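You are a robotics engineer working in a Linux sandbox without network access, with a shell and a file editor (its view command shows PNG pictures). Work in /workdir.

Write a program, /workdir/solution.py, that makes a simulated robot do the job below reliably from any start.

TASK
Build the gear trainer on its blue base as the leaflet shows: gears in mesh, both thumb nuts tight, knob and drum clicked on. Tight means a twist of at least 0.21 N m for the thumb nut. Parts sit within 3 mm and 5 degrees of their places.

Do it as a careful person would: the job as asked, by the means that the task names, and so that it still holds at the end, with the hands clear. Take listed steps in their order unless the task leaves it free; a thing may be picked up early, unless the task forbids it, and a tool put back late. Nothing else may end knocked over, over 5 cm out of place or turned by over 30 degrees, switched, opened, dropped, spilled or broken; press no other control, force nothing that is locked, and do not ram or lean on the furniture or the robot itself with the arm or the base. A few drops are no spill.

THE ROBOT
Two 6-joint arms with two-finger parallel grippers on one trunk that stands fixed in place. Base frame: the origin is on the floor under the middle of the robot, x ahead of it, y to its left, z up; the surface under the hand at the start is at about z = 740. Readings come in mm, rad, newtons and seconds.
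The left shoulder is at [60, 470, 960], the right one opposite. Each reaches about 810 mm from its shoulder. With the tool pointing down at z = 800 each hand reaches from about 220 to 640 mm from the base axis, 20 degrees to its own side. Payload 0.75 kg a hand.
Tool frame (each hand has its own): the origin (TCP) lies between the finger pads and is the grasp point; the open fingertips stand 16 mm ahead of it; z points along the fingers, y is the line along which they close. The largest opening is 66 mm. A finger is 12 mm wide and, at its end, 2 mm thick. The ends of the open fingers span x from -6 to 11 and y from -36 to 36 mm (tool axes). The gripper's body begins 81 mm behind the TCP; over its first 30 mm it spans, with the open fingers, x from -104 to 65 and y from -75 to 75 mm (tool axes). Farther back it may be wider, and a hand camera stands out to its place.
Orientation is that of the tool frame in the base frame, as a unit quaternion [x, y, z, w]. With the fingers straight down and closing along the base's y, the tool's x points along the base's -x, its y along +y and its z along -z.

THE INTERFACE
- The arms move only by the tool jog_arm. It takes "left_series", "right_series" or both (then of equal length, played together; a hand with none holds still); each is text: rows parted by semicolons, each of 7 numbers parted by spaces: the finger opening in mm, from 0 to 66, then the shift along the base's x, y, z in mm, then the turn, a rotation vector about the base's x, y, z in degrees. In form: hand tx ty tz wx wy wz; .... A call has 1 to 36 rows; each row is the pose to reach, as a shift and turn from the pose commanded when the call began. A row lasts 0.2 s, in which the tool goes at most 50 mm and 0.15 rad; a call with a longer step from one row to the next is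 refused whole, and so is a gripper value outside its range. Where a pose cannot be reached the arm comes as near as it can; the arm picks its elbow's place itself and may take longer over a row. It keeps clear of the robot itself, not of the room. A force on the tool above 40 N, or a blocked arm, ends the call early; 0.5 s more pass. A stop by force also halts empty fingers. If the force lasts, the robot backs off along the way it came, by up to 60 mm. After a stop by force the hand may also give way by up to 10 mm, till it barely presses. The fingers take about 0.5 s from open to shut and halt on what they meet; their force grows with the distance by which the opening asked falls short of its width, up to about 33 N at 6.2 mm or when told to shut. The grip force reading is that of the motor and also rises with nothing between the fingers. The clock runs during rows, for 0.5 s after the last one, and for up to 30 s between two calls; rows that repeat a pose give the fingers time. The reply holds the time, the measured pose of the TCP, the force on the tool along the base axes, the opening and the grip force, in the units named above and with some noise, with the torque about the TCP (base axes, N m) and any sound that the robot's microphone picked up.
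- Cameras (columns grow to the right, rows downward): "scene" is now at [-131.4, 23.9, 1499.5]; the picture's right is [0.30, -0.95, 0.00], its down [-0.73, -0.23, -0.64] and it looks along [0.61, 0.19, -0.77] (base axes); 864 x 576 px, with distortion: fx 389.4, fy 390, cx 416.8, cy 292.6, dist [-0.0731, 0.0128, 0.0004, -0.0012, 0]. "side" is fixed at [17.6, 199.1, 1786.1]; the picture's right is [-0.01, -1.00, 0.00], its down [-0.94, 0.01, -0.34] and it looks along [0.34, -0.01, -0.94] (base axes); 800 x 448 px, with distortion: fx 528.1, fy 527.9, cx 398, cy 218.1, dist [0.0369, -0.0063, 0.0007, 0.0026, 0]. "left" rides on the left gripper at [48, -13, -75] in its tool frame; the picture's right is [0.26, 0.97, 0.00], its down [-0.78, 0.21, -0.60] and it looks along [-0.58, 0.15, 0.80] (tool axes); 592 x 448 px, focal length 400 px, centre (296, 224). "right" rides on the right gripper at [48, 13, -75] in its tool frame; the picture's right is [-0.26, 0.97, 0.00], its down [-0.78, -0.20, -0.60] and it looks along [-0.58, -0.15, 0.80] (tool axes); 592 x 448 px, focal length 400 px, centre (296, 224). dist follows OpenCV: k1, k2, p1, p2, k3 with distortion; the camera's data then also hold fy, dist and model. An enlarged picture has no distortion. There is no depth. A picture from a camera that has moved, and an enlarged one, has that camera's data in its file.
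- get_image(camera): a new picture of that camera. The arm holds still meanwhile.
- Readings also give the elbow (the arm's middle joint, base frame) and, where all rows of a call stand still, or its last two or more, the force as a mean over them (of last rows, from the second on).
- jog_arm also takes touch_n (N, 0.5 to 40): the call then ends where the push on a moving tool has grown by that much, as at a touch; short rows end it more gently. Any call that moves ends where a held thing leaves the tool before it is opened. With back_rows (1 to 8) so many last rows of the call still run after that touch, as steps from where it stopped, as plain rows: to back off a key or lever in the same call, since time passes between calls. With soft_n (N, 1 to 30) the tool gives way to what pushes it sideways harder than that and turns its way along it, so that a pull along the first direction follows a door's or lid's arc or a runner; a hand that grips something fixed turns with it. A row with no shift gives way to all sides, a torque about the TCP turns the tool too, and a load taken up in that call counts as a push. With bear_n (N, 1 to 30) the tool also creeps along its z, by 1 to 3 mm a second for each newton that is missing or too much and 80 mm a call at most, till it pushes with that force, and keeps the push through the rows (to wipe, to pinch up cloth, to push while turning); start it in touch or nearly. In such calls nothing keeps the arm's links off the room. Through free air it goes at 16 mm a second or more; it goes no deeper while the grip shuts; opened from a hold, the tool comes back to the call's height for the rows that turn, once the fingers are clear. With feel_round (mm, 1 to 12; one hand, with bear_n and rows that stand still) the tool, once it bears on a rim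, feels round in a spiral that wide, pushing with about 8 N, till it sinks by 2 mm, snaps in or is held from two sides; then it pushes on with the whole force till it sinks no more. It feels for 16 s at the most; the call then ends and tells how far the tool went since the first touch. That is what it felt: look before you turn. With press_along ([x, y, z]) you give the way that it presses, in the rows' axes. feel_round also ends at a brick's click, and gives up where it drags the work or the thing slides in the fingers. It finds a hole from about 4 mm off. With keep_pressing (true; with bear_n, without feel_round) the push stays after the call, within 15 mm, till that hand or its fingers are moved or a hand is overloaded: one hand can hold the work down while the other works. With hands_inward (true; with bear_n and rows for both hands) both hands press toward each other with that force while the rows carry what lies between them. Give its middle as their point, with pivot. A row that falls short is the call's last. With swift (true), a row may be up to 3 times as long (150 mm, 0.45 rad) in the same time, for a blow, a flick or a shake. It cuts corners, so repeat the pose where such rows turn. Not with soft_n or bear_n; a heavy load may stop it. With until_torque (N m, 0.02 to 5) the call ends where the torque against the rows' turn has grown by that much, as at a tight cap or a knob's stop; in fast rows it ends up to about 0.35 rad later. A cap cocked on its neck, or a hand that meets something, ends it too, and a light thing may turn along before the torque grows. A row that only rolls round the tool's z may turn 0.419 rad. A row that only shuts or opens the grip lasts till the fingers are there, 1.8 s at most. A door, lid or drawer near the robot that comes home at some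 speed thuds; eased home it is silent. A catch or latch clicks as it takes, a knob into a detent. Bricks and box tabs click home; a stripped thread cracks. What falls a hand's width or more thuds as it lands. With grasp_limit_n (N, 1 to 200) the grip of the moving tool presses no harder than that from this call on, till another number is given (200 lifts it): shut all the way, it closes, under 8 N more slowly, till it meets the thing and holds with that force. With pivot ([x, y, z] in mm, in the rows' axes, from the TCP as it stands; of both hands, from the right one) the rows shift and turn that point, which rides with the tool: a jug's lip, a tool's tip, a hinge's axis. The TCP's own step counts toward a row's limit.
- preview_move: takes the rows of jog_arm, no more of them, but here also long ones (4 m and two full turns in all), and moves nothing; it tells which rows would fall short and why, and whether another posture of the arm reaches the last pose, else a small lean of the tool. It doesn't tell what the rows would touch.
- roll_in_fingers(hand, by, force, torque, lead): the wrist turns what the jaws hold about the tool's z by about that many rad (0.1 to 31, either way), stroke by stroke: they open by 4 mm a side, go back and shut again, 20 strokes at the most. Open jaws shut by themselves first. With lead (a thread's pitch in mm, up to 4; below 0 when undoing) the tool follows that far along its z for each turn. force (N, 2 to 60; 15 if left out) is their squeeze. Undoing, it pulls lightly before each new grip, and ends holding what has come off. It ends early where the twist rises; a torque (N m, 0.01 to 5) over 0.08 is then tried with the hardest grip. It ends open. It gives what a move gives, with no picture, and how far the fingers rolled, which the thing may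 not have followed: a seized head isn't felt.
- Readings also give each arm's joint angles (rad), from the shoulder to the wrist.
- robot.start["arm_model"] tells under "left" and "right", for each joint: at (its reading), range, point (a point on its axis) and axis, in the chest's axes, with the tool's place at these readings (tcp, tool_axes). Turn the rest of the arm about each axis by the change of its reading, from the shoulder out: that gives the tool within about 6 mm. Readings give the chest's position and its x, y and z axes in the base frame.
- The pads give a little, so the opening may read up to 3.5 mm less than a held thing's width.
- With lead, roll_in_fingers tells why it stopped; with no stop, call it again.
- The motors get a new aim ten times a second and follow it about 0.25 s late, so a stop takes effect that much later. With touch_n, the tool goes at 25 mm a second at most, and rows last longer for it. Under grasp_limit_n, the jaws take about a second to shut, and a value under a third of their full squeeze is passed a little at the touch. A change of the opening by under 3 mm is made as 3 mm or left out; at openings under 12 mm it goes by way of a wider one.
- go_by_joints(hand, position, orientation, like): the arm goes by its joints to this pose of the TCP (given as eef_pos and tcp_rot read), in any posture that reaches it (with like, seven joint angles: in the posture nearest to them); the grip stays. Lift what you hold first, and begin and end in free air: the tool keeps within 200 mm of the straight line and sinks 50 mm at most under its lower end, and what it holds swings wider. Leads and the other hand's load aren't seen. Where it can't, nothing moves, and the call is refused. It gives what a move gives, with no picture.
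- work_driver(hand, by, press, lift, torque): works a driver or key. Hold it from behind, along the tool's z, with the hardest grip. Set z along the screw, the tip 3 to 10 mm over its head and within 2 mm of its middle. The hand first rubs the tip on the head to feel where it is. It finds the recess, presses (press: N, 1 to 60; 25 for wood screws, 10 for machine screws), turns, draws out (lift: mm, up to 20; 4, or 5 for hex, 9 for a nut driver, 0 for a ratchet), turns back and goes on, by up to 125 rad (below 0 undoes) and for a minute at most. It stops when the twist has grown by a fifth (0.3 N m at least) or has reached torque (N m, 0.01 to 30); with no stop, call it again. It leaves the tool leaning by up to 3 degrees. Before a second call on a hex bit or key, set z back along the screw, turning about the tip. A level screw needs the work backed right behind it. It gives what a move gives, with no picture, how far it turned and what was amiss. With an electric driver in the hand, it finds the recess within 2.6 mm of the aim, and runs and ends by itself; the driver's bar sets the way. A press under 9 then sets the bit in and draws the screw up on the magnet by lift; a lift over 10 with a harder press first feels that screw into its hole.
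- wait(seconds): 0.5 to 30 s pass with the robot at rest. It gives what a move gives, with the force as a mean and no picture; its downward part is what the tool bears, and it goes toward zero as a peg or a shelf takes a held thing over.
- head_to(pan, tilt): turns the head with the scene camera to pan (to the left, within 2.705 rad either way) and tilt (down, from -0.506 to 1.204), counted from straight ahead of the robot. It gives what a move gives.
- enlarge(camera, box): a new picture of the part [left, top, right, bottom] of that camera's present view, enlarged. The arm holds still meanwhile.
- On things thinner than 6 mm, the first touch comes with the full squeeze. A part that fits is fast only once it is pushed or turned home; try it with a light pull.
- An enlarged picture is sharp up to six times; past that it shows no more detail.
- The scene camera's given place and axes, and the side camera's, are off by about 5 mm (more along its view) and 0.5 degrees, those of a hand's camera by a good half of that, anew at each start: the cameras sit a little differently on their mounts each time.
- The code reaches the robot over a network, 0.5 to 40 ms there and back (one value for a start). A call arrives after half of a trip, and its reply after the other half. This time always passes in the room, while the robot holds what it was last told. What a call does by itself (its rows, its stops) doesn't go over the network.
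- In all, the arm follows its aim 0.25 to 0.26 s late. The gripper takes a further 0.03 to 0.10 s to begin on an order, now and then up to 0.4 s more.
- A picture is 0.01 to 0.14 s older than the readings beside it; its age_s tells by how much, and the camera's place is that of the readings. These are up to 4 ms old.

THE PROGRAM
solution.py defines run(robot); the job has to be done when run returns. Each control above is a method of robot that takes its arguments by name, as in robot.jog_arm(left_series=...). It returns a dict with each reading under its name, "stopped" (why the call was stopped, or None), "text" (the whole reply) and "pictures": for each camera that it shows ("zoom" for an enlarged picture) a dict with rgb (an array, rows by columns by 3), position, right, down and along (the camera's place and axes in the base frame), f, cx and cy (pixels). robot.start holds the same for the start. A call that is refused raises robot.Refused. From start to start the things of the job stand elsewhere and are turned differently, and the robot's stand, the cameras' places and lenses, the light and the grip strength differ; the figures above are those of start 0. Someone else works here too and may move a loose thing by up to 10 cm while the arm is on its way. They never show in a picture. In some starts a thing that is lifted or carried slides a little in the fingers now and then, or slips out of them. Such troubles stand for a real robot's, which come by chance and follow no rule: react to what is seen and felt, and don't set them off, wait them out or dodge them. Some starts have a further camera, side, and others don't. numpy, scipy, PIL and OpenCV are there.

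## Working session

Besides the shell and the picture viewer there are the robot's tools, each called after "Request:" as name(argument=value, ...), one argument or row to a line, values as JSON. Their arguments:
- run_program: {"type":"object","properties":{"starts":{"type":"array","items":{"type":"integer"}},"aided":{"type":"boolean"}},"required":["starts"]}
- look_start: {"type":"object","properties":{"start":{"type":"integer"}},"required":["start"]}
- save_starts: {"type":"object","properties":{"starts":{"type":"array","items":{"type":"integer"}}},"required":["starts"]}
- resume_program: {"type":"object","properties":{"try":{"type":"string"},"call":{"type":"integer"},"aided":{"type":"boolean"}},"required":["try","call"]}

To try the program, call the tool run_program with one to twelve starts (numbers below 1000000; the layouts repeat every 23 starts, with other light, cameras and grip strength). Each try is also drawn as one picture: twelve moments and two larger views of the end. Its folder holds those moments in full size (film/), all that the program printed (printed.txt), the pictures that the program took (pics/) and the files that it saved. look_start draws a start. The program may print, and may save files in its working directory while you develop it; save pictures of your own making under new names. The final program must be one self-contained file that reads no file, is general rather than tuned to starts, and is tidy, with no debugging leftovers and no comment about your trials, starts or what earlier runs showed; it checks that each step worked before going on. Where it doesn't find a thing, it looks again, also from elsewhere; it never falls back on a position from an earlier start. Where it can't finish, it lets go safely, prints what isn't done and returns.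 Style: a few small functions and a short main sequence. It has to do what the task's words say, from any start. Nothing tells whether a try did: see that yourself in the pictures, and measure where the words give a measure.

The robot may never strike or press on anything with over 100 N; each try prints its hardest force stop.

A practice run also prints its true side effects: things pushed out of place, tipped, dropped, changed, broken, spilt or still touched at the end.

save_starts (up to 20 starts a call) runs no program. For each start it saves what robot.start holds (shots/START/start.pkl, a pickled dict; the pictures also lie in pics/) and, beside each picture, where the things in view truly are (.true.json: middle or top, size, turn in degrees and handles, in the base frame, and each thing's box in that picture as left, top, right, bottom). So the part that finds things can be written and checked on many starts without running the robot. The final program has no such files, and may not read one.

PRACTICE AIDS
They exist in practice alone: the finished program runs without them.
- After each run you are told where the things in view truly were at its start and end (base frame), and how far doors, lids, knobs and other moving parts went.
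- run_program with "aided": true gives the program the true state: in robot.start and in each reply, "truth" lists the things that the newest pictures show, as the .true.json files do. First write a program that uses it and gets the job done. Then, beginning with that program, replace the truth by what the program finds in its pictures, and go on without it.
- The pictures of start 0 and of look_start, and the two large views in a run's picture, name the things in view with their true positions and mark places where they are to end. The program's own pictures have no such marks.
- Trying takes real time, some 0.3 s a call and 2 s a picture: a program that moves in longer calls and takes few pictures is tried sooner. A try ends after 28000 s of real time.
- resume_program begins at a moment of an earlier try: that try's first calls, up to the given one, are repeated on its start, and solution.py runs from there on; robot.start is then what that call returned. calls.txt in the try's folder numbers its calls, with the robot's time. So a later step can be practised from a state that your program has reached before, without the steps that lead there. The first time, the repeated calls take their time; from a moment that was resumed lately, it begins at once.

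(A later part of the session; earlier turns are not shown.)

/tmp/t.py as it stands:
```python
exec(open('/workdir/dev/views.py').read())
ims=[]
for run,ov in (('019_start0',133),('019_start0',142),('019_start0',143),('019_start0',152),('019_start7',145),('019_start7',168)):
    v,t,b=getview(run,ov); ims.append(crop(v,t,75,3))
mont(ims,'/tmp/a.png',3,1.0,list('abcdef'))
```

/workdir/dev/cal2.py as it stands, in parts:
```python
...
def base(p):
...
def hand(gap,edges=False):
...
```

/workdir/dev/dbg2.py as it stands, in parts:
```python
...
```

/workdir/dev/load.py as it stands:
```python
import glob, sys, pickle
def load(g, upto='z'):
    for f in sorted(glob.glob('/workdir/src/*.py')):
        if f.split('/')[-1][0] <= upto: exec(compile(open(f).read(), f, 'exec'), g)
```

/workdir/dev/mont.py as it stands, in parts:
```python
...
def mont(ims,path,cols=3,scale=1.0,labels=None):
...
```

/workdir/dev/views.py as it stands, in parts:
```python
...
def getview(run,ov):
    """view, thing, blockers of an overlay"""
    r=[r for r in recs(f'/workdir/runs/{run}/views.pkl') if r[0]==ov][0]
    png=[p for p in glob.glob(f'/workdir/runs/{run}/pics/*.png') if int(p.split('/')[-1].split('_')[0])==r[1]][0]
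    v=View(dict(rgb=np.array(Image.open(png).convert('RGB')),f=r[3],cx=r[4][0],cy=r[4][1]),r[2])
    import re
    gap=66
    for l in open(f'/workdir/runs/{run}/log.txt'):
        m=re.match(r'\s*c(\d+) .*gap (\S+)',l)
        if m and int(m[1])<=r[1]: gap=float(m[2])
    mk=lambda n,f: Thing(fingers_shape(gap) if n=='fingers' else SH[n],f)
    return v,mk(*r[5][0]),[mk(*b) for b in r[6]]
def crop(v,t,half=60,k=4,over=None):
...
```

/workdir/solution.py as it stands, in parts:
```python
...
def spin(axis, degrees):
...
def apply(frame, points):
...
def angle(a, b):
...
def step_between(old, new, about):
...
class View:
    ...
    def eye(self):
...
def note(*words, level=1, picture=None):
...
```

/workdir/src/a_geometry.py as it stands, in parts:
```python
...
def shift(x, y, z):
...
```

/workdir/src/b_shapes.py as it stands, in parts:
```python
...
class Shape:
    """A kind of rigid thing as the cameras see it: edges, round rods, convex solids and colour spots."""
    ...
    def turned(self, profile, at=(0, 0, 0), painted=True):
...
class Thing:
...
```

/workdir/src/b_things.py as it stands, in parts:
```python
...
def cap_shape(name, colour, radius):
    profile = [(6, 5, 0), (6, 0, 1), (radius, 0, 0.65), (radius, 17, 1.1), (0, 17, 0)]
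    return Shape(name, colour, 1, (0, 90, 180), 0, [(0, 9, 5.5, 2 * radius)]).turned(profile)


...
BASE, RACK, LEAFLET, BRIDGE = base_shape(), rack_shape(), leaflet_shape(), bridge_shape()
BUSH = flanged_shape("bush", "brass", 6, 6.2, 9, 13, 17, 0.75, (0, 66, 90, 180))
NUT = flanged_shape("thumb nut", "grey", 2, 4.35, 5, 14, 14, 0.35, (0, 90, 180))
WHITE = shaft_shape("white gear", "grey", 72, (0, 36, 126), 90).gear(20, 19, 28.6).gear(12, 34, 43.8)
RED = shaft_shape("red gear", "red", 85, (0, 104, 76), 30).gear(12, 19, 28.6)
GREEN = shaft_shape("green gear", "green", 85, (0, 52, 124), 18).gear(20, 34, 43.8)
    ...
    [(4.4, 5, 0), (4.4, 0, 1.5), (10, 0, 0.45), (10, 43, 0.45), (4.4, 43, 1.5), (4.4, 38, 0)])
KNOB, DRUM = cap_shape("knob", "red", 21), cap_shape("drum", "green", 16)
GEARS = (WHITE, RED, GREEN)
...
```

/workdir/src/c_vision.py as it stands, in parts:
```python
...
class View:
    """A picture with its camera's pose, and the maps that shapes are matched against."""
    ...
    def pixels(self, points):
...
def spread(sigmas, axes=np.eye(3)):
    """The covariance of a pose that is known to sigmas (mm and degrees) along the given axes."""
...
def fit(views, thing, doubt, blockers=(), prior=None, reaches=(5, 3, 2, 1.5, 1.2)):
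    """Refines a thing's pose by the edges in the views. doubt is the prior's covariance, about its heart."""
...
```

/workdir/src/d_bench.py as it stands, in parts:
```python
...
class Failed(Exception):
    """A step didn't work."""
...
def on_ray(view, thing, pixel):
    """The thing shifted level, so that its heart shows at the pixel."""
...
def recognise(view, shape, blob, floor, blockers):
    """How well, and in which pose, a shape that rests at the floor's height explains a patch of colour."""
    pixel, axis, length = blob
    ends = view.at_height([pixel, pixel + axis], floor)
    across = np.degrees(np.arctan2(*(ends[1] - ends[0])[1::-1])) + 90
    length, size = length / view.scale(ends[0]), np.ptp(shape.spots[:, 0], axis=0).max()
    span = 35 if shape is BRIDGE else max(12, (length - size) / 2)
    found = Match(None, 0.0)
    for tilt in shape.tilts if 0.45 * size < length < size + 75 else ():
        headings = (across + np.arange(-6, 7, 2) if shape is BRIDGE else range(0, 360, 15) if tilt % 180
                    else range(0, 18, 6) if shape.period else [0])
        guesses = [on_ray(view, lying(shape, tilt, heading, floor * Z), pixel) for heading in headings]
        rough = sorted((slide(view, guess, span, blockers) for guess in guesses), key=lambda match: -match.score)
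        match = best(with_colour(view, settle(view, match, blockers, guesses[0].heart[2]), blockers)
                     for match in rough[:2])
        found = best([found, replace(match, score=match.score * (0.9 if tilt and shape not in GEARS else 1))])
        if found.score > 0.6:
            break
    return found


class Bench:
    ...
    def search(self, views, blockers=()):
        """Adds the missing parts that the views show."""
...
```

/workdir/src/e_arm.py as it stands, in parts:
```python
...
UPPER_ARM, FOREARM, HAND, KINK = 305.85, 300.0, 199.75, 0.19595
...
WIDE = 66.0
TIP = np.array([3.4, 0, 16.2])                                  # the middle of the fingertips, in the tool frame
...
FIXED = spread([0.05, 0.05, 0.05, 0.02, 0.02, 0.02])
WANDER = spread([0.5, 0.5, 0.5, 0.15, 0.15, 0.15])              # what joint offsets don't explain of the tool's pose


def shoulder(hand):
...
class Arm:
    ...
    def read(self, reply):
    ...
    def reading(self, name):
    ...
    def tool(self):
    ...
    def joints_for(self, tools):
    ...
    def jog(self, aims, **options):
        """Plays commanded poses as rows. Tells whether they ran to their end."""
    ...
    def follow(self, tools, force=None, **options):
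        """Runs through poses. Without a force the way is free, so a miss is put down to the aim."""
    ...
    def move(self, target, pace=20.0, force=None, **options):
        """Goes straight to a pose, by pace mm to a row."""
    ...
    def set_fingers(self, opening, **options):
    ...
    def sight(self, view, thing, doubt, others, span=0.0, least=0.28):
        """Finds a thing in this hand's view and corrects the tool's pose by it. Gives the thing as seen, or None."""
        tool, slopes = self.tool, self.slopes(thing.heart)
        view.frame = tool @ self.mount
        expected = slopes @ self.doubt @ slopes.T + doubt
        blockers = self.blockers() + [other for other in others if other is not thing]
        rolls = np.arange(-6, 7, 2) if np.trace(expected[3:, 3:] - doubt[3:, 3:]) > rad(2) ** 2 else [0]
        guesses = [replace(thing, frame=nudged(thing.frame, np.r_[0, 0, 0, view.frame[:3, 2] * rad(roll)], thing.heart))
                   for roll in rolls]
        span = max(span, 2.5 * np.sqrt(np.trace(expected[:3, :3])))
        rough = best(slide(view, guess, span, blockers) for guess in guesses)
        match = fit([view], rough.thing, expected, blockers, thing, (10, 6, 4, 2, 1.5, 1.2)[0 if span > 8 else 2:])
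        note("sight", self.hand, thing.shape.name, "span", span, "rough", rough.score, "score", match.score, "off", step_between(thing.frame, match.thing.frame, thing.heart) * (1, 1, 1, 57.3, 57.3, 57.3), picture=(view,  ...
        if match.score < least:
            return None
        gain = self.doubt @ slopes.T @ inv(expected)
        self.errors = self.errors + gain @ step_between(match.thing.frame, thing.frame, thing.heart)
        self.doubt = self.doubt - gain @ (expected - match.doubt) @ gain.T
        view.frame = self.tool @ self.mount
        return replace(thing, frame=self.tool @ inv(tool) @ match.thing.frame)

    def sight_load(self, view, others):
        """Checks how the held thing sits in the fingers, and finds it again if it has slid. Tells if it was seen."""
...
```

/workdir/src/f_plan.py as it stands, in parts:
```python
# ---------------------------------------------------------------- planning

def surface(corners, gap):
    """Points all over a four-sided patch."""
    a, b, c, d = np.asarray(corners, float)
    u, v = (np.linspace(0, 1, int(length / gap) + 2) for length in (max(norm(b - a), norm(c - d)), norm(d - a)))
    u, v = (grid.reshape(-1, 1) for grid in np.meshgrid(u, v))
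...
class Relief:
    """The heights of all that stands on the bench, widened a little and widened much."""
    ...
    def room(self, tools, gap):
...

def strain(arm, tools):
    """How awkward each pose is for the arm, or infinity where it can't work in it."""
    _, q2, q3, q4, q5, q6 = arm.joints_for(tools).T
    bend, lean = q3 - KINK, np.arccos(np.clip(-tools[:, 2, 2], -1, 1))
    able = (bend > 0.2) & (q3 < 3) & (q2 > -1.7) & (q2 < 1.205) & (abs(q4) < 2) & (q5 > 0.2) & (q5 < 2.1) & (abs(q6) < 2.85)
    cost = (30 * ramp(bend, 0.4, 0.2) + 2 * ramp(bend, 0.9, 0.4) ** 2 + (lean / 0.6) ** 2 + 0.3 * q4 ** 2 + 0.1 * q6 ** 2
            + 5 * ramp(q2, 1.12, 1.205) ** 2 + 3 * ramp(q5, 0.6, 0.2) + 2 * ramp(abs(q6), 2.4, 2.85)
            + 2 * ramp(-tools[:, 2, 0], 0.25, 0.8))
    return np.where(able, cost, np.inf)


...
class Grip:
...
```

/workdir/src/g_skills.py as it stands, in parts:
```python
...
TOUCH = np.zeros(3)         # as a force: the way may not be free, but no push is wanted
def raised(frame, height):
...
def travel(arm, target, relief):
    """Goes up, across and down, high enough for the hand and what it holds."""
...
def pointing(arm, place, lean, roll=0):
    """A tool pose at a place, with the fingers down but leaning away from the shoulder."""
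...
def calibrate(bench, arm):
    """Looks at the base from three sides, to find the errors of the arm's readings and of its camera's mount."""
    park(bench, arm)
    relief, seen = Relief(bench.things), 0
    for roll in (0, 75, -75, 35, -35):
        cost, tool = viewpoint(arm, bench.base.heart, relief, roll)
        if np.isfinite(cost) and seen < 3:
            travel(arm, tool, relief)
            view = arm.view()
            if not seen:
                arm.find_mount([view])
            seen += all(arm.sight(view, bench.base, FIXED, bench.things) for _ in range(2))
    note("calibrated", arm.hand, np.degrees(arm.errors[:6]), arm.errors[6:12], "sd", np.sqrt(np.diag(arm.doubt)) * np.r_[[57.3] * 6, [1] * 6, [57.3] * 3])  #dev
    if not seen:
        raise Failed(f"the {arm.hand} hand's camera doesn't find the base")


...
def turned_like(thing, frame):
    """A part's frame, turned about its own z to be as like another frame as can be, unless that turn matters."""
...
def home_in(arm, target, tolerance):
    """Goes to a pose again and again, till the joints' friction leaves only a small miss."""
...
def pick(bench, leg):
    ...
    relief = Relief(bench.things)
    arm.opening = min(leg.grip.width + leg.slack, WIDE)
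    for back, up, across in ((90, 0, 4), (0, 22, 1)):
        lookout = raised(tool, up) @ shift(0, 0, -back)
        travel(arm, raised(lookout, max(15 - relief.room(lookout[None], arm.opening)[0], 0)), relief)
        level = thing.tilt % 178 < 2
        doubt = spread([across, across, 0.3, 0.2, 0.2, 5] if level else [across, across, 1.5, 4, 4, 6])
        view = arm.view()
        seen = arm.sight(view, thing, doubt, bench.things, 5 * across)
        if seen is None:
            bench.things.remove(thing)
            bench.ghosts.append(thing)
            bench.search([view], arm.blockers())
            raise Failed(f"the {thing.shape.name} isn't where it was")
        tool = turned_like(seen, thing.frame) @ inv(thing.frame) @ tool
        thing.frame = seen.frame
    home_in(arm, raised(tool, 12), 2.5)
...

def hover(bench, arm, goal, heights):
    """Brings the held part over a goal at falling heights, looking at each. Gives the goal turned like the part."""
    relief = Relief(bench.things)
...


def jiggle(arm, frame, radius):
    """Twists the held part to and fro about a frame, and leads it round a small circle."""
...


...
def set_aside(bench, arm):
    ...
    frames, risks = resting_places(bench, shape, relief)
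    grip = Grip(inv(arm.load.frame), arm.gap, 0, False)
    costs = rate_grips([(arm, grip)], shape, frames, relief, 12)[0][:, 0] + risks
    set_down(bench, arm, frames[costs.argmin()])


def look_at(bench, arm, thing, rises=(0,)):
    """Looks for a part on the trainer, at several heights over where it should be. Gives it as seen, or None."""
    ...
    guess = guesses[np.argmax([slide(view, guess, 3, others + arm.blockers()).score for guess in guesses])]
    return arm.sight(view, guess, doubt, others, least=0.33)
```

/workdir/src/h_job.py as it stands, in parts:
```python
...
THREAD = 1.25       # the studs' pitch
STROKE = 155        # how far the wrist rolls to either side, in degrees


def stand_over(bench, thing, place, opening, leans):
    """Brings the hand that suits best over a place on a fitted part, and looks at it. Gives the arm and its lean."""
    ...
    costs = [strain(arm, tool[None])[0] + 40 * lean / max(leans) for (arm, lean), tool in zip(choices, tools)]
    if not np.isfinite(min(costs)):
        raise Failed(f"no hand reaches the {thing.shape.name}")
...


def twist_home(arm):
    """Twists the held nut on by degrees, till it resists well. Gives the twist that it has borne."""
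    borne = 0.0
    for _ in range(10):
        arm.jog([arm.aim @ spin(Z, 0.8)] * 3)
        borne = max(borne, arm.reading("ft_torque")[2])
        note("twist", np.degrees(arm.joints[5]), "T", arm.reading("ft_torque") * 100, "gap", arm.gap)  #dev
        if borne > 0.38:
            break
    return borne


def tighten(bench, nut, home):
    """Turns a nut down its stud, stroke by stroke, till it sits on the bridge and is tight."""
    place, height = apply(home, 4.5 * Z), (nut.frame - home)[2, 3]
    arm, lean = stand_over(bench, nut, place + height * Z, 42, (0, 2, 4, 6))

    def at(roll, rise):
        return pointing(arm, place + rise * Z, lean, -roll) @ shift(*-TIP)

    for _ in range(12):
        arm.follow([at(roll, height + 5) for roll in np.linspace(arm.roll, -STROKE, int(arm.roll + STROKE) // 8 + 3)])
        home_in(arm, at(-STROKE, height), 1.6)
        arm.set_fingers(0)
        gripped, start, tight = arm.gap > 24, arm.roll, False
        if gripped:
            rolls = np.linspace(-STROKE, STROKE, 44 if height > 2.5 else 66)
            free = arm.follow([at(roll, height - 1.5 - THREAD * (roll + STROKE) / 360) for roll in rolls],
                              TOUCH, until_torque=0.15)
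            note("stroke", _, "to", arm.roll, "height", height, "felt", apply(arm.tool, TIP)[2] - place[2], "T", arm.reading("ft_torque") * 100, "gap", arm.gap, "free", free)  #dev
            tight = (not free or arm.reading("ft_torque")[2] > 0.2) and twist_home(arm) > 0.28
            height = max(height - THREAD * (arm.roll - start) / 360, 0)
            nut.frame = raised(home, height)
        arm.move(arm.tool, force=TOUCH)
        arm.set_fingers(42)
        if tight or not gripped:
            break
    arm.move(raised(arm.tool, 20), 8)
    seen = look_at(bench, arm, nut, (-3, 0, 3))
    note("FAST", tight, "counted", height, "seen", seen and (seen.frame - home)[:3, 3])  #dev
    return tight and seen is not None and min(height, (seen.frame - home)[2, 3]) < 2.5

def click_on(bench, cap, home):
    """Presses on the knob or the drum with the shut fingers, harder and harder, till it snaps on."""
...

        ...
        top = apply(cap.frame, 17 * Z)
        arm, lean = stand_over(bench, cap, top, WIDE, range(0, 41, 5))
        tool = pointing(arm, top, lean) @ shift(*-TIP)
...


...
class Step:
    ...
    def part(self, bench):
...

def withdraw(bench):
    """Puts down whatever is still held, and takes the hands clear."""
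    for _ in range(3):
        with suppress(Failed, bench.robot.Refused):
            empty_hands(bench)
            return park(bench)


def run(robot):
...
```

View /tmp/a.png

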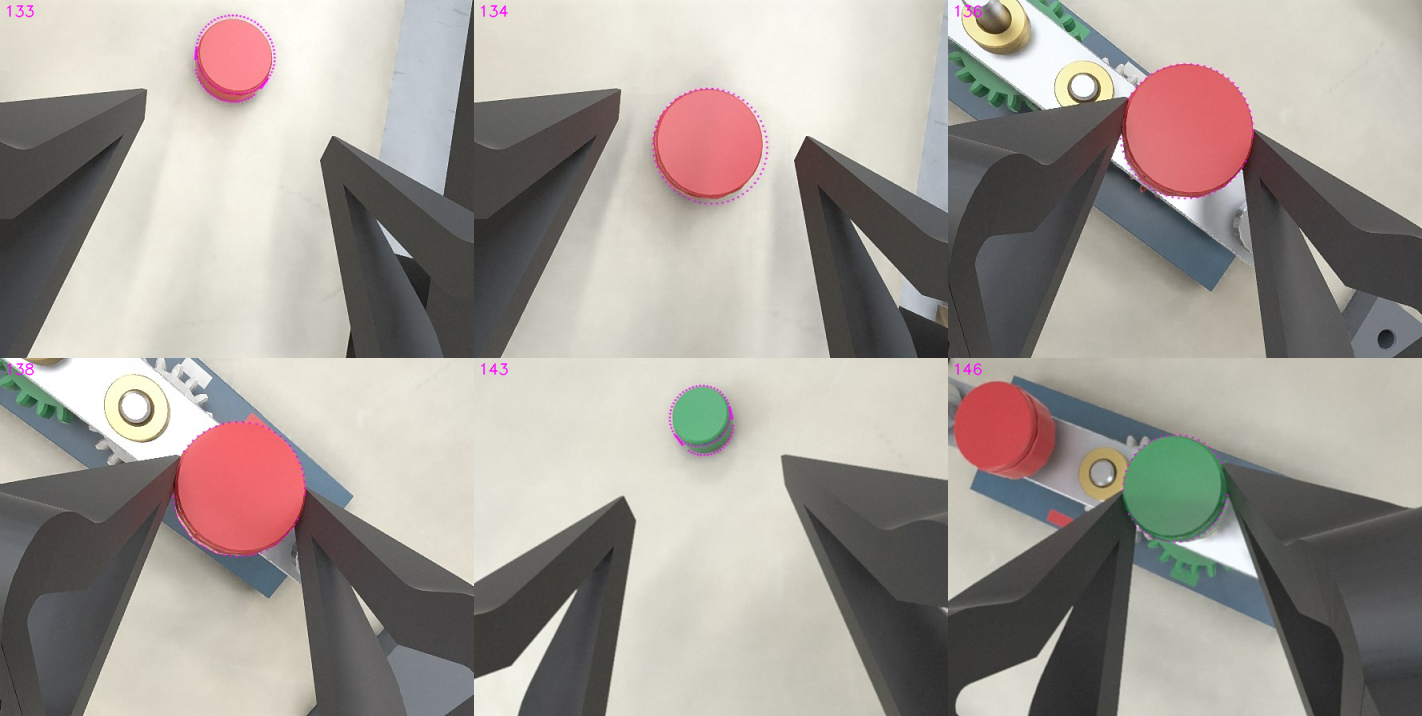

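```bash
cd /workdir && ls runs/019_start0/pics | grep png | tr '\n' ' ' | cut -c1-1500; echo; ls runs/019_start0/pics | wc -l; sed -n '588,594p' runs/019_start0/calls.txt | cut -c1-100; du -sh runs; df -h /workdir | tail -1
```

```text
000_left.png 000_right.png 000_scene.png 000_side.png 004_scene.png 005_zoom.png 006_zoom.png 007_zoom.png 008_zoom.png 009_zoom.png 010_zoom.png 011_zoom.png 012_zoom.png 013_zoom.png 017_left.png 021_left.png 025_left.png 032_right.png 035_right.png 039_right.png 046_left.png 048_left.png 056_left.png 059_left.png 069_left.png 072_left.png 074_left.png 082_left.png 084_left.png 094_left.png 097_left.png 099_left.png 105_left.png 107_left.png 115_left.png 117_left.png 120_left.png 125_left.png 128_left.png 137_left.png 140_left.png 143_left.png 148_left.png 150_left.png 161_left.png 163_left.png 165_left.png 172_left.png 174_left.png 185_left.png 189_left.png 191_left.png 198_left.png 200_left.png 213_left.png 219_right.png 221_right.png 228_right.png 230_right.png 245_right.png 251_left.png 253_left.png 260_left.png 263_left.png 274_left.png 278_left.png 280_left.png 288_left.png 290_left.png 304_left.png 306_left.png 309_left.png 315_left.png 317_left.png 326_left.png 329_left.png 331_left.png 337_left.png 339_left.png 350_left.png 352_left.png 354_left.png 362_left.png 364_left.png 372_left.png 374_left.png 453_left.png 461_right.png 463_right.png 469_right.png 471_right.png 482_right.png 488_left.png 644_left.png 647_left.png 649_left.png 655_left.png 657_left.png 674_left.png 677_left.png 688_right.png 690_right.png 699_right.png 701_right.png 709_right.png 716_left.png 726_zoom.png 

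214
588 1165.0 s get_image
589 1170.7 s jog_arm
590 1171.8 s jog_arm
591 1171.8 s get_image
592 1175.2 s jog_arm
593 1175.2 s get_image
594 1176.6 s jog_arm
1.7G	runs
/dev/vda        252G  3.1G   79G   4% /
```

```bash
cd /workdir && python - <<'E'
s=open('dev/views.py').read()
a=s.index("    png=[p for"); b=s.index("    v=View(")
s=s[:a]+'''    calls=[int(l.split()[0]) for l in open(f'/workdir/runs/{run}/calls.txt') if l.split()[-1] in('get_image','enlarge')]
    pngs=sorted((p for p in glob.glob(f'/workdir/runs/{run}/pics/*.png') if '/000_' not in p),key=lambda p:int(p.split('/')[-1].split('_')[0]))
    png=pngs[calls.index(r[1])]
'''+s[b:]
open('dev/views.py','w').write(s)
E
python /tmp/t.py
```

```text
(no output)
```

View /tmp/a.png

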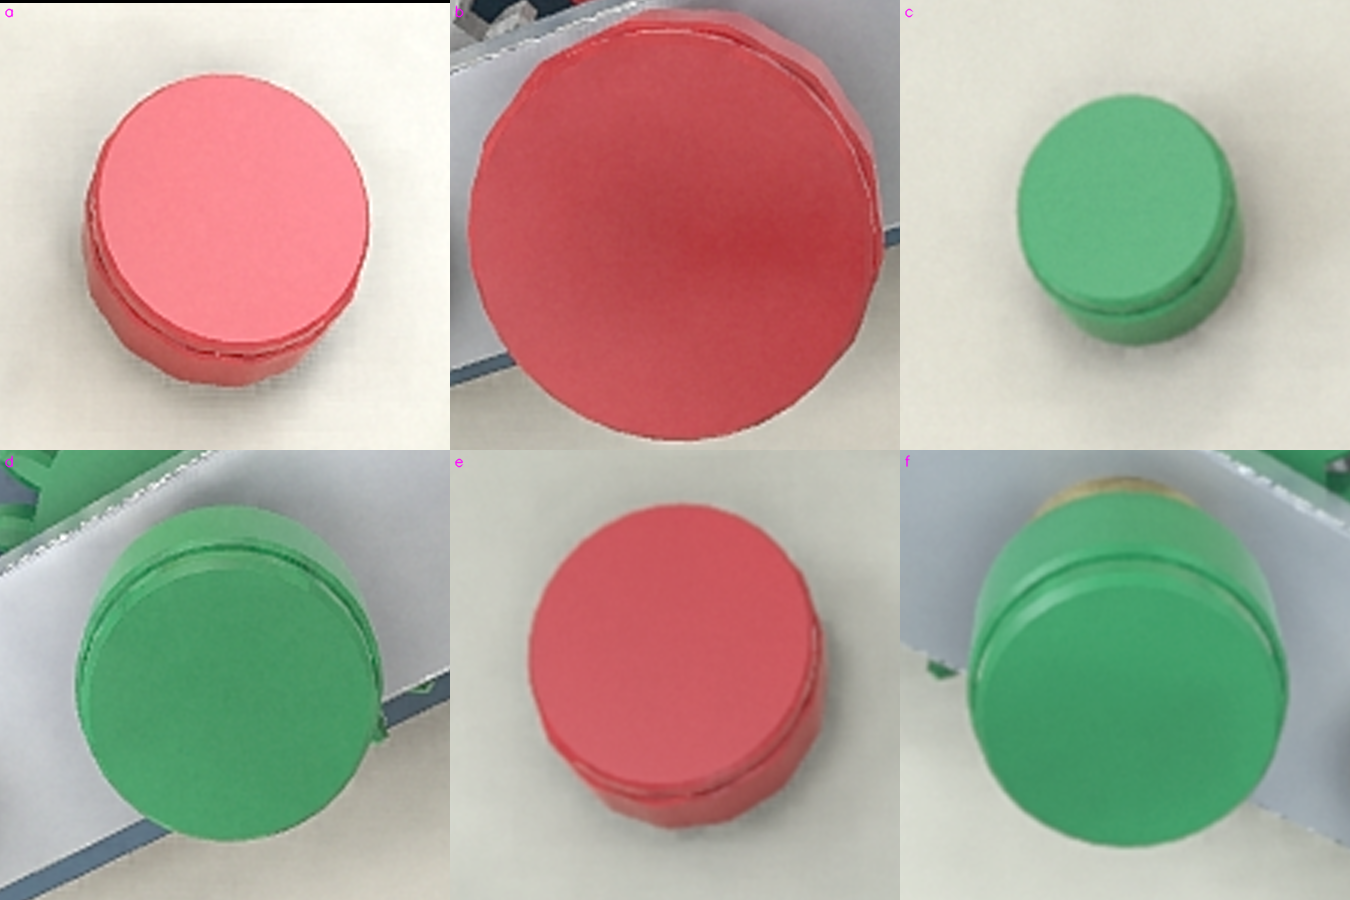

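```bash
cd /workdir && cat > /tmp/t.py <<'E'
exec(open('/workdir/dev/views.py').read())
import re
def cap(name,col,R,h,r,H,b1,b2):
    profile=[(6,5,0),(6,0,1),(R,0,0.65),(R,h,b1),(r,h,0),(r,H,b2),(0,H,0)]
    return Shape(name,col,1,(0,),0,[]).turned(profile)
for name,col,p in (('knob','red',[20.8,13,20,16.5,.5,.7]),('drum','green',[16,13,15.2,16.5,.5,.7])):
    D=[]
    for run in ('019_start0','019_start2','019_start4','019_start5','019_start7'):
        for l in open(f'runs/{run}/log.txt'):
            m=re.search(rf'sight \w+ {name} span (\S+) .*score (\S+) .*\[ov(\d+)',l)
            if m and float(m[2])>.25:
                v,t,b=getview(run,int(m[3])); z=740 if t.frame[2,3]<760 else 823.5
                t=on_ray(v,Thing(t.shape,shift(*t.frame[:2,3],z)),v.pixels(t.heart)); D.append((v,t,b[:1]))
    def sc(p,full=False):
        s=cap(name,col,*p); ms=[fit([v],Thing(s,t.frame),spread([2,2,.3,.2,.2,1]),b,reaches=(4,2,1.2)) for v,t,b in D]
        return np.array([m.score for m in ms]) if full else np.mean([m.score for m in ms])
    best_=sc(p)
    for it,st in enumerate((1,.5,.5,.25)):
        for k,d in enumerate((.4,1,.4,1,.4,.4)):
            for sg in (1,-1):
                q=list(p); q[k]+=sg*d*st
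                if q[k]>=0 and q[2]<q[0] and (s:=sc(q))>best_: best_,p=s,q; break
    print(name,len(D),np.array(p),best_,sc(p,True))
E
time python /tmp/t.py; grep -h -A3 -E '"name": "(hand knob|output drum)"' shots/0/pics/000_scene.true.json | head; python -c "
import json
for t in json.load(open('/workdir/shots/0/pics/000_scene.true.json'))['things']:
    if 'knob' in t['name'] or 'drum' in t['name'] or 'nut' in t['name']: print(t)"
```

```text
knob 21 [20.8  14.25 20.3  15.75  0.8   0.6 ] 0.6692569847680252 [0.73 0.6  0.62 0.44 0.75 0.6  0.65 0.71 0.7  0.69 0.69 0.67 0.7  0.74 0.71 0.69 0.43 0.69 0.73 0.77 0.74]
drum 20 [15.6  14.25 15.5  16.5   0.2   0.8 ] 0.7202236822775274 [0.74 0.78 0.69 0.7  0.71 0.69 0.7  0.64 0.71 0.71 0.69 0.67 0.77 0.8  0.8  0.72 0.74 0.73 0.71 0.7 ]
{"time_s": 0.0, "things": [{"name": "brass bush", "centre": [346.0, 116.0, 748.0], "size": [26.0, 26.0, 17.0], "yaw": -64.0, "tilt": 0, "foot_top_z": [740.0, 757.0], "box": [437, 334, 449, 346]}, {"name": "brass bush", "centre": [357.0, 585.0, 748.0], "size": [26.0, 26.0, 17.0], "yaw": 105.0, "tilt": 0, "foot_top_z": [740.0, 757.0], "box": [261, 285, 272, 295]}, {"name": "brass bush", "centre": [256.0, 364.0, 748.0], "size": [26.0, 26.0, 17.0], "yaw": -83.0, "tilt": 0, "foot_top_z": [740.0, 757.0], "box": [321, 338, 333, 350]}, {"name": "brass bush", "centre": [583.0, 382.0, 748.0], "size": [26.0, 26.0, 17.0], "yaw": 131.0, "tilt": 0, "foot_top_z": [740.0, 757.0], "box": [368, 243, 378, 253]}, {"name": "brass bush", "centre": [362.0, 168.0, 748.0], "size": [26.0, 26.0, 17.0], "yaw": 103.0, "tilt": 0, "foot_top_z": [740.0, 757.0], "box": [418, 323, 429, 334]}, {"name": "brass bush", "centre": [713.0, 482.0, 748.0], "size": [26.0, 26.0, 17.0], "yaw": -30.0, "tilt": 0, "foot_top_z": [740.0, 757.0],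 "box": [354, 208, 362, 217]}, {"name": "red gear shaft", "centre": [290.0, 456.0, 782.0], "size": [41.0, 41.0, 85.0], "yaw": -151.0, "tilt": 0, "foot_top_z": [740.0, 825.0], "box": [288, 302, 307, 328]}, {"name": "white gear shaft", "centre": [336.0, 300.0, 776.0], "size": [65.0, 65.0, 72.0], "yaw": 109.0, "tilt": 0, "foot_top_z": [740.0, 812.0], "box": [352, 306, 380, 333]}, {"name": "green gear shaft", "centre": [473.0, 373.0, 782.0], "size": [65.0, 65.0, 85.0], "yaw": -105.0, "tilt": 0, "foot_top_z": [740.0, 825.0], "box": [346, 254, 372, 281]}, {"name": "bearing bridge", "centre": [578.0, 159.0, 745.0], "size": [240.0, 36.0, 10.0], "yaw": -98.0, "tilt": 0, "foot_top_z": [740.0, 750.0], "box": [407, 249, 496, 287]}, {"name": "spacer pillar", "centre": [484.0, -102.0, 762.0], "size": [20.0, 20.0, 43.0], "yaw": -17.0, "tilt": 0, "foot_top_z": [740.0, 783.0], "box": [540, 305, 553, 322]}, {"name": "spacer pillar", "centre": [424.0, -59.0, 762.0], "size": [20.0, 20.0, 43.0], "yaw": 155.0, "tilt": 0, "foot_top_z": [740.0, 783.0], "box": [519, 319, 532, 338]}, {"name": "thumb nut", "centre": [285.0, -9.0, 747.0], "size": [28.0, 28.0, 14.0], "yaw": -87.0, "tilt": 0, "foot_top_z": [740.0, 754.0], "box": [485, 371, 499, 384]}, {"name": "thumb nut", "centre": [575.0, -24.0, 747.0], "size": [28.0, 28.0, 14.0], "yaw": -147.0, "tilt": 0, "foot_top_z": [740.0, 754.0], "box": [515, 277, 524, 287]}, {"name": "hand knob", "centre": [300.0, -184.0, 748.0], "size": [42.0, 42.0, 17.0], "yaw": 111.0, "tilt": 0, "foot_top_z": [740.0, 757.0], "box": [565, 383, 586, 404]}, {"name": "output drum", "centre": [431.0, -128.0, 748.0], "size": [32.0, 32.0, 17.0], "yaw": 168.0, "tilt": 0, "foot_top_z": [740.0, 757.0], "box": [547, 329, 562, 345]}]}
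{'name': 'thumb nut', 'centre': [285.0, -9.0, 747.0], 'size': [28.0, 28.0, 14.0], 'yaw': -87.0, 'tilt': 0, 'foot_top_z': [740.0, 754.0], 'box': [485, 371, 499, 384]}
{'name': 'thumb nut', 'centre': [575.0, -24.0, 747.0], 'size': [28.0, 28.0, 14.0], 'yaw': -147.0, 'tilt': 0, 'foot_top_z': [740.0, 754.0], 'box': [515, 277, 524, 287]}
{'name': 'hand knob', 'centre': [300.0, -184.0, 748.0], 'size': [42.0, 42.0, 17.0], 'yaw': 111.0, 'tilt': 0, 'foot_top_z': [740.0, 757.0], 'box': [565, 383, 586, 404]}
{'name': 'output drum', 'centre': [431.0, -128.0, 748.0], 'size': [32.0, 32.0, 17.0], 'yaw': 168.0, 'tilt': 0, 'foot_top_z': [740.0, 757.0], 'box': [547, 329, 562, 345]}
real	0m10.253s
user	0m10.256s
sys	0m0.095s
```

```bash
cd /workdir && cat > /tmp/t.py <<'E'
exec(open('/workdir/dev/views.py').read())
import re
def cap(name,col,R,h,r,b1,b2):
    return Shape(name,col,1,(0,),0,[]).turned([(6,5,0),(6,0,1),(R,0,0.65),(R,h,b1),(r,h,0),(r,17,b2),(0,17,0)])
def nut(name,col,bore,step,fl,bevel,bb):
    return Shape(name,col,1,(0,),0,[]).turned([(bore, 5, 0), (bore, 0, 1.1), (9, 0, 0.85), (9, step, 0), (fl, step, bevel), (fl, 14, bevel),(bore, 14, bb), (bore, 9, 0)])
for name,col,mk,p,D_ in (('knob','red',cap,[20.8,14,20,.6,.8],(.4,1,.4,.4,.4)),('drum','green',cap,[15.8,14,15.3,.4,.8],(.4,1,.4,.4,.4)),('thumb nut','grey',nut,[4.35,5,14,.35,1.1],(.4,1,.4,.4,.4))):
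    D=[]
    for run in ('019_start0','019_start2','019_start4','019_start5','019_start7'):
        for l in open(f'runs/{run}/log.txt'):
            m=re.search(rf'sight \w+ {name} span (\S+) .*score (\S+) .*\[ov(\d+)',l)
            if m and float(m[2])>.25:
                v,t,b=getview(run,int(m[3])); z=740 if t.frame[2,3]<760 else 823.5
                if z>740 and mk is nut: continue
                t=on_ray(v,Thing(t.shape,shift(*t.frame[:2,3],z)),v.pixels(t.heart)); D.append((v,t,b[:1]))
    def sc(p,full=False):
        s=mk(name,col,*p); ms=[fit([v],Thing(s,t.frame),spread([2,2,.3,.2,.2,1]),b,reaches=(4,2,1.2)) for v,t,b in D]
        return np.array([m.score for m in ms]) if full else np.mean([m.score for m in ms])
    best_=sc(p); print('before',best_)
    for it,st in enumerate((1,.5,.5,.25)):
        for k,d in enumerate(D_):
            for sg in (1,-1):
                q=list(p); q[k]+=sg*d*st
                if q[k]>=0 and (mk is nut or q[2]<q[0]) and (s:=sc(q))>best_: best_,p=s,q; break
    print(name,len(D),np.array(p),best_,sc(p,True))
mont([crop(v,t,45,5) for v,t,b in D[1:8:2]]+[crop(v,t,45,5,True) for v,t,b in D[1:8:2]],'/tmp/a.png',4,.8,list('abcdefgh'))
E
time python /tmp/t.py
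```

```text
before 0.6375531816464115
knob 21 [20.8 13.5 20.   0.4  1.2] 0.6413367095126044 [0.7  0.59 0.54 0.42 0.69 0.68 0.65 0.69 0.68 0.66 0.67 0.65 0.67 0.73 0.66 0.63 0.4  0.7  0.67 0.67 0.71]
before 0.6430035363101927
drum 20 [15.4 14.5 15.3  0.   0.7] 0.7009120996685663 [0.73 0.84 0.62 0.67 0.7  0.68 0.67 0.64 0.7  0.68 0.68 0.63 0.7  0.79 0.72 0.74 0.72 0.7  0.72 0.7 ]
before 0.47325627045405605
thumb nut 22 [ 4.55  4.75 13.3   0.05  1.2 ] 0.6133693144392902 [0.63 0.63 0.54 0.71 0.72 0.48 0.57 0.67 0.64 0.52 0.6  0.52 0.63 0.56 0.74 0.68 0.57 0.55 0.65 0.67 0.58 0.62]
real	0m14.995s
user	0m14.619s
sys	0m0.357s
```

View /tmp/a.png

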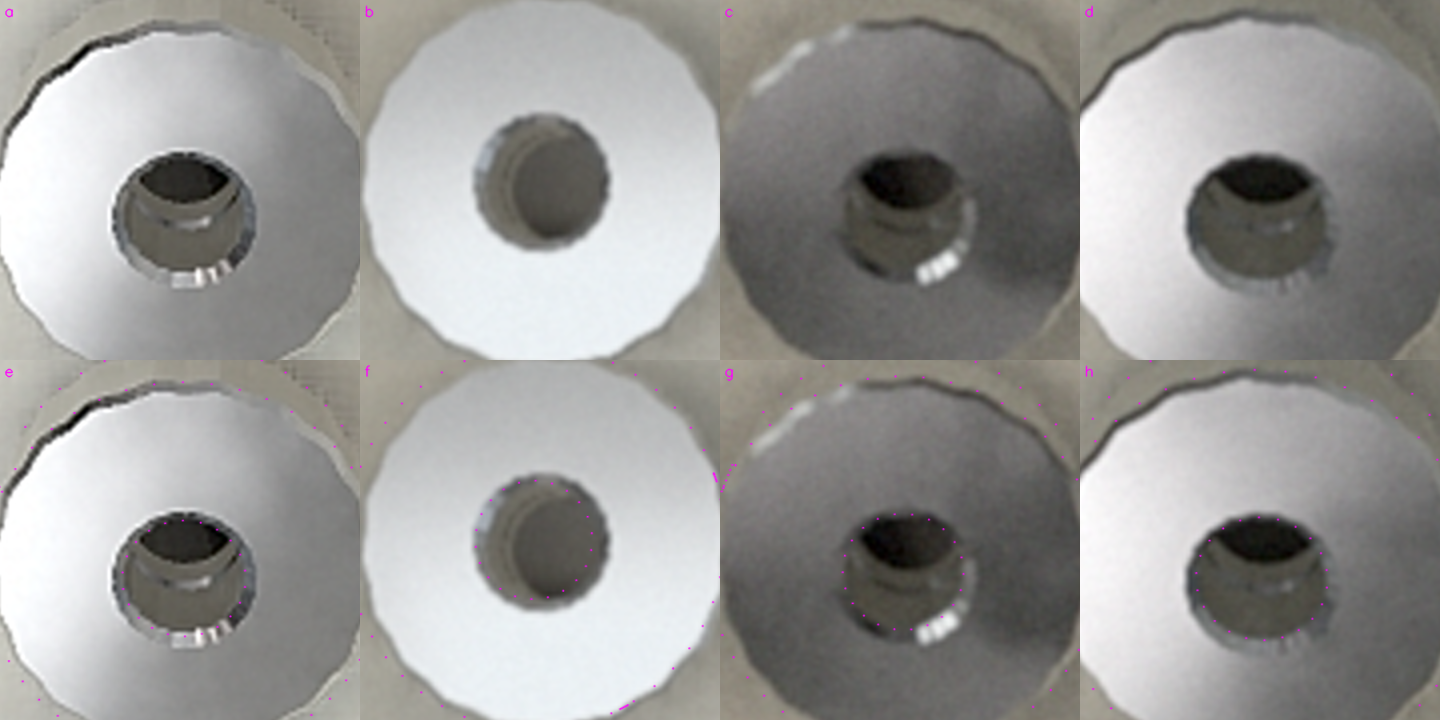

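```bash
cd /workdir && python - <<'E'
def edit(p,*pairs):
    s=open(p).read()
    for a,b in pairs:
        assert s.count(a)==1,(p,a,s.count(a))
        s=s.replace(a,b)
    open(p,'w').write(s)
def cut(p,start,end,new):
    s=open(p).read(); a=s.index(start); b=s.index(end,a); open(p,'w').write(s[:a]+new+s[b:])
open('dev/ed.py','w').write('''def edit(p,*pairs):
    p='/workdir/src/'+p; s=open(p).read()
    for a,b in pairs:
        assert s.count(a)==1,(p,a,s.count(a))
        s=s.replace(a,b)
    open(p,'w').write(s)
def cut(p,start,end,new):
    p='/workdir/src/'+p; s=open(p).read(); a=s.index(start); b=s.index(end,a) if end else len(s); open(p,'w').write(s[:a]+new+s[b:])
''')
edit('src/b_things.py',
 ("profile = [(6, 5, 0), (6, 0, 1), (radius, 0, 0.65), (radius, 17, 1.1), (0, 17, 0)]",
  "profile = [(6, 5, 0), (6, 0, 1), (radius, 0, 0.65), (radius, 14, 0.4), (radius - 0.4, 14, 0),\n               (radius - 0.4, 16.3, 0.7), (0, 16.3, 0)]"),
 ("1, (0, 90, 180), 0, [(0, 9, 5.5, 2 * radius)]","1, (0, 180, 90), 0, [(0, 9, 5.5, 2 * radius)]"),
 ("(0, 66, 90, 180))","(0, 180, 66, 90))"),
 ('2, 4.35, 5, 14, 14, 0.35, (0, 90, 180))','2, 4.5, 5, 13.5, 14, 0.3, (0, 180, 90))'),
 ("(0, 104, 76)","(0, 104)"),
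 ('"red", 21), cap_shape("drum", "green", 16)','"red", 20.7), cap_shape("drum", "green", 15.7)'))
edit('src/d_bench.py',("        if found.score > 0.6:\n","        if found.score > 0.6 and tilt:\n"))
edit('src/e_arm.py',
 ('''# what joint offsets don't explain of the tool's pose
''','''# what joint offsets don't explain of the tool's pose
PLAY = block_diag(np.diag(rad([0.4, 0.4, 0.4, 1.5, 1.5, 1.5]) ** 2), 4 * np.eye(3), WANDER)    # in a strange posture
'''),
 ("Gives the thing as seen, or None.\"\"\"\n        tool, slopes","The match lacks a thing if it's poor.\"\"\"\n        tool, slopes"),
 ("""        if match.score < least:
            return None
""","""        if match.score < least:
            return replace(match, thing=None)
"""),
 ("""        return replace(thing, frame=self.tool @ inv(tool) @ match.thing.frame)
""","""        return replace(match, thing=replace(thing, frame=self.tool @ inv(tool) @ match.thing.frame))

    def take_bearing(self, view, base, others):
        \"\"\"Corrects the tool's pose by the base. If that fits badly, the arm may be much farther off than thought.\"\"\"
        score = self.sight(view, base, FIXED, others).score
        if score < 0.5:
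            self.doubt = self.doubt + PLAY
            if not self.sight(view, base, FIXED, others, least=max(score, 0.25) + 0.2).thing:
                self.doubt = self.doubt - PLAY
"""))
cut('src/f_plan.py','def strain','    cost = (30','''def strain(arm, tools, leeway=0.0):
    """How awkward each pose is for the arm, or infinity where it can't work in it."""
    joints = arm.joints_for(tools)
    _, q2, q3, q4, q5, q6 = joints.T
    bend, lean = q3 - KINK, np.arccos(np.clip(-tools[:, 2, 2], -1, 1))
    able = ((joints > LOWEST - leeway) & (joints < HIGHEST + leeway)).all(1)
''')
edit('src/f_plan.py',('''planning

''','''planning

LOWEST, HIGHEST = np.array([[-2.9, -1.7, 0.2 + KINK, -2, 0.2, -2.85], [2.9, 1.205, 3, 2, 2.1, 2.85]])     # joint angles


'''))
edit('src/g_skills.py',
 ("bench.base, FIXED, bench.things) for _ in range(2))","bench.base, FIXED, bench.things).thing for _ in range(2))"),
 ("seen = arm.sight(view, thing, doubt, bench.things, 5 * across)","seen = arm.sight(view, thing, doubt, bench.things, 5 * across).thing"),
 ("""    view = arm.view()
    arm.sight(view, bench.base, FIXED, bench.things)
    doubt""","""    view = arm.view()
    arm.take_bearing(view, bench.base, bench.things)
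    doubt"""),
 ("others, least=0.33)","others, least=0.33).thing"),
 ("""    grip = Grip(inv(arm.load.frame), arm.gap, 0, False)
""","""    across = arm.load.frame[1]          # the line along which the fingers close, in the part's frame
    grip = Grip(spin(Z, -np.degrees(np.arctan2(across[1], across[0]))) @ inv(arm.load.frame), arm.gap, 0, False)
"""))
cut('src/g_skills.py','def hover','def jiggle','''def best_turn(arm, goal, relief):
    """The held part's goal, turned about its own z so as to suit the hand."""
    goals = np.array([goal @ spin(Z, degrees) for degrees in range(0, 360, 180 if arm.load.shape is BRIDGE else 5)])
    tools = goals @ inv(arm.load.frame)
    clash = np.maximum(0.3 - relief.room(tools, arm.gap + 6), 0)
    costs = strain(arm, tools, 0.02) + (tools[:, 2, 1] / 0.22) ** 2 + 10 * (clash > 0) + 20 * clash
    note("turn", costs.min(), "clash", clash[costs.argmin()])  #dev
    if costs.min() > 120:
        raise Failed(f"the {arm.load.shape.name} can't be put down in this grip")
    return goals[costs.argmin()]


def hover(bench, arm, goal, heights):
    """Brings the held part over a goal at falling heights, looking at each. Gives the goal turned like the part."""
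    relief, grip = Relief(bench.things), arm.load.frame
    goal = best_turn(arm, goal, relief)
    for height in heights:
        target = raised(goal, height) @ inv(arm.load.frame)
        travel(arm, target, relief) if height == heights[0] else home_in(arm, target, 2.5)
        view, rack = arm.view(), bench.rack
        arm.take_bearing(view, bench.base, bench.things)
        if norm(goal[:3, 3] - rack.heart) < 62:
            seen = arm.sight(view, rack, spread([1.5, 1.5, 0.3, 0.1, 0.1, 0.7]), bench.things).thing or rack
            goal, rack.frame = seen.frame @ inv(rack.frame) @ goal, seen.frame
        if not arm.sight_load(view, bench.things):
            raise Failed(f"the {arm.load.shape.name} isn't to be seen in the fingers")
        slid = step_between(grip, arm.load.frame, TIP)
        if norm(slid[:3]) > 3.5 or angle(grip[:3, 2], arm.load.frame[:3, 2]) > 6:
            return hover(bench, arm, goal, heights)
        goal = turned_like(replace(arm.load, frame=goal), arm.held.frame)
    return goal


''')
cut('src/h_job.py','def twist_home','def click_on','''def twist_home(arm):
    """Twists the held nut on by degrees, till it resists well. Gives the twist that it has borne."""
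    borne = 0.0
    for _ in range(6):
        arm.jog([arm.aim @ spin(Z, 1.3)] * 3)
        borne = max(borne, arm.reading("ft_torque")[2])
        note("twist", arm.roll, "T", arm.reading("ft_torque") * 100, "gap", arm.gap)  #dev
        if borne > FIRM:
            break
    return borne


def screw_on(arm, nut, home, at):
    """Turns the held nut till the wrist is at its end or the nut resists. Gives the twist that it has borne."""
    while arm.roll < STROKE - 8 and arm.gap > 24:
        start, height = arm.roll, (nut.frame - home)[2, 3]
        turns = np.cumsum(np.minimum(0.3 * np.arange(1, 22) ** 1.7, 7.5 if height > 2 else 4.5))
        free = arm.follow([at(start + turned, height - 1.5 - THREAD * turned / 360)
                           for turned in np.unique(np.minimum(turns, STROKE - start))], TOUCH, until_torque=0.15)
        nut.frame = raised(home, max(height - THREAD * (arm.roll - start) / 360, 0))
        note("stroke", 0, "to", arm.roll, "height", height, "felt", apply(arm.tool, TIP)[2] - home[2, 3] - 4.5, "T", arm.reading("ft_torque") * 100, "gap", arm.gap, "free", free)  #dev
        if (not free or arm.reading("ft_torque")[2] > 0.17) and (borne := twist_home(arm)) > 0.2:
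            return borne
    return 0.0


def tighten(bench, nut, home):
    """Turns a nut down its stud, stroke by stroke. Tells whether it ends on the bridge and tight."""
    arm, lean = stand_over(bench, nut, apply(nut.frame, 4.5 * Z), 42)

    def at(roll, rise):
        return pointing(arm, apply(home, (4.5 + rise) * Z), lean, -roll) @ shift(*-TIP)

    twists, tight, held = [], False, True
    while held and not tight and len(twists) < 13:
        height = (nut.frame - home)[2, 3]
        arm.follow([at(roll, height + 5) for roll in np.linspace(arm.roll, -STROKE, int(arm.roll + STROKE) // 8 + 3)])
        home_in(arm, at(-STROKE, height), 1.6)
        arm.set_fingers(0)
        twists.append(screw_on(arm, nut, home, at))
        tight, held = twists[-1] > FIRM or sum(twist > 0.27 for twist in twists) > 2, arm.gap > 24
        arm.set_fingers(42)
    arm.move(raised(arm.tool, 20), 8)
    seen = look_at(bench, arm, nut, (-3, 0, 3))
    note("FAST", tight, np.array(twists) * 100, "counted", (nut.frame - home)[2, 3], "seen", seen and (seen.frame - home)[:3, 3])  #dev
    return tight and seen is not None and min(seen.frame[2, 3], nut.frame[2, 3]) < home[2, 3] + 2.5


''')
cut('src/h_job.py','def stand_over','    if not np.isfinite(min(costs))','''def stand_over(bench, thing, place, opening):
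    """Brings the hand that suits best over a place on a fitted part, and looks at it. Gives the arm and its lean."""
    choices = list(product(bench.arms, (0, 2, 4, 6) if thing.shape is NUT else range(0, 36, 5)))
    tools = [raised(pointing(arm, place, lean), 22) @ shift(*-TIP) for arm, lean in choices]
    costs = [strain(arm, tool[None])[0] + 6 * lean * (thing.shape is NUT) for (arm, lean), tool in zip(choices, tools)]
''')
edit('src/h_job.py',("stand_over(bench, cap, top, WIDE, range(0, 41, 5))","stand_over(bench, cap, top, WIDE)"),
 ("in degrees\n","in degrees\nFIRM = 0.36         # a twist in N m that leaves a nut tight, with the wrist's friction to spare\n"))
cut('src/h_job.py','def withdraw','def run','''def withdraw(bench):
    """Puts down whatever is still held, and takes the hands clear."""
    for action in (empty_hands, empty_hands, park, park):
        with suppress(Failed, bench.robot.Refused):
            action(bench)


''')
E
python dev/offline.py d 2>&1 | cut -c1-110; dev/res.sh 019_start4 97; echo "
_run = resume(RESUME, -12)" >> solution.py; tail -3 solution.py
```

```text
0 0.9s 5.9s found 16 missing [] offset [ 5.8 -2.2  0.1] min score 0.62
1 0.9s 7.8s found 16 missing [] offset [-7.5 -2.   0.1] min score 0.52
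2 0.9s 17.5s found 16 missing [] offset [11.3 -3.5  0.1] min score 0.55
     bush [271.5 414.9 748.5] [3.2 2.3 0.4] 0 0 0.77
     red gear [698.6 291.  782.1] [ 4.4 -1.6  0. ] 0 0 0.73
     green gear [507.  435.6 781.7] [ 4.8  0.1 -0.4] 0 0 0.67
     thumb nut [ 307.3 -267.3  747. ] [-3.9  1.2 -0.1] 0 0 0.68
3 0.8s 5.2s found 16 missing [] offset [3.8 3.2 0.1] min score 0.66
4 0.8s 8.6s found 16 missing [] offset [10.6 -4.7  0.2] min score 0.45
     white gear [627.5 170.9 772.3] [ 0.9 -0.5  0. ] 35 36 0.45
5 0.8s 4.4s found 16 missing [] offset [-4.4 -5.9  0.1] min score 0.65
6 0.8s 6.0s found 16 missing [] offset [5.7 7.9 0.4] min score 0.66
7 0.8s 7.5s found 16 missing [] offset [13.9 -8.5  0.5] min score 0.68
8 0.9s 8.1s found 16 missing [] offset [12.8 -0.3  0.5] min score 0.51
9 0.7s 12.1s found 16 missing [] offset [-6.8  5.6  0.2] min score 0.36
     red gear [482.4 226.  757.1] [-2.8 -1.6 -8.1] 101 76 0.36
10 0.6s 8.6s found 16 missing [] offset [ 4.9 -1.7  0.5] min score 0.63
11 0.9s 7.6s found 16 missing [] offset [-17.8   9.4   0.4] min score 0.45
     bush [369.4 196.  748.5] [-5.8 -0.4  0.1] 0 0 0.76
     bush [291.5 213.4 748.5] [-5.7 -2.   0.1] 0 0 0.73
     knob [ 379.6 -436.7  748.1] [ 4.4 -0.1 -0.4] 0 0 0.74
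     green gear [426.3 126.7 782.5] [-4.9  0.3  0.1] 0 0 0.66
     bridge [ 536.7 -439.4  745.1] [ 4.5  2.2 -0.4] 0 0 0.76
     thumb nut [ 609.4 -365.1  747. ] [ 4.1  2.5 -0.4] 0 0 0.67
     white gear [630.5 141.3 772.4] [-4.7  3.9 -0.1] 37 36 0.45
/workdir/runs/019_start4/ck0097.pkl
1753 lines
if 'RESUME' in globals(): _run = resume(RESUME)

_run = resume(RESUME, -12)
```

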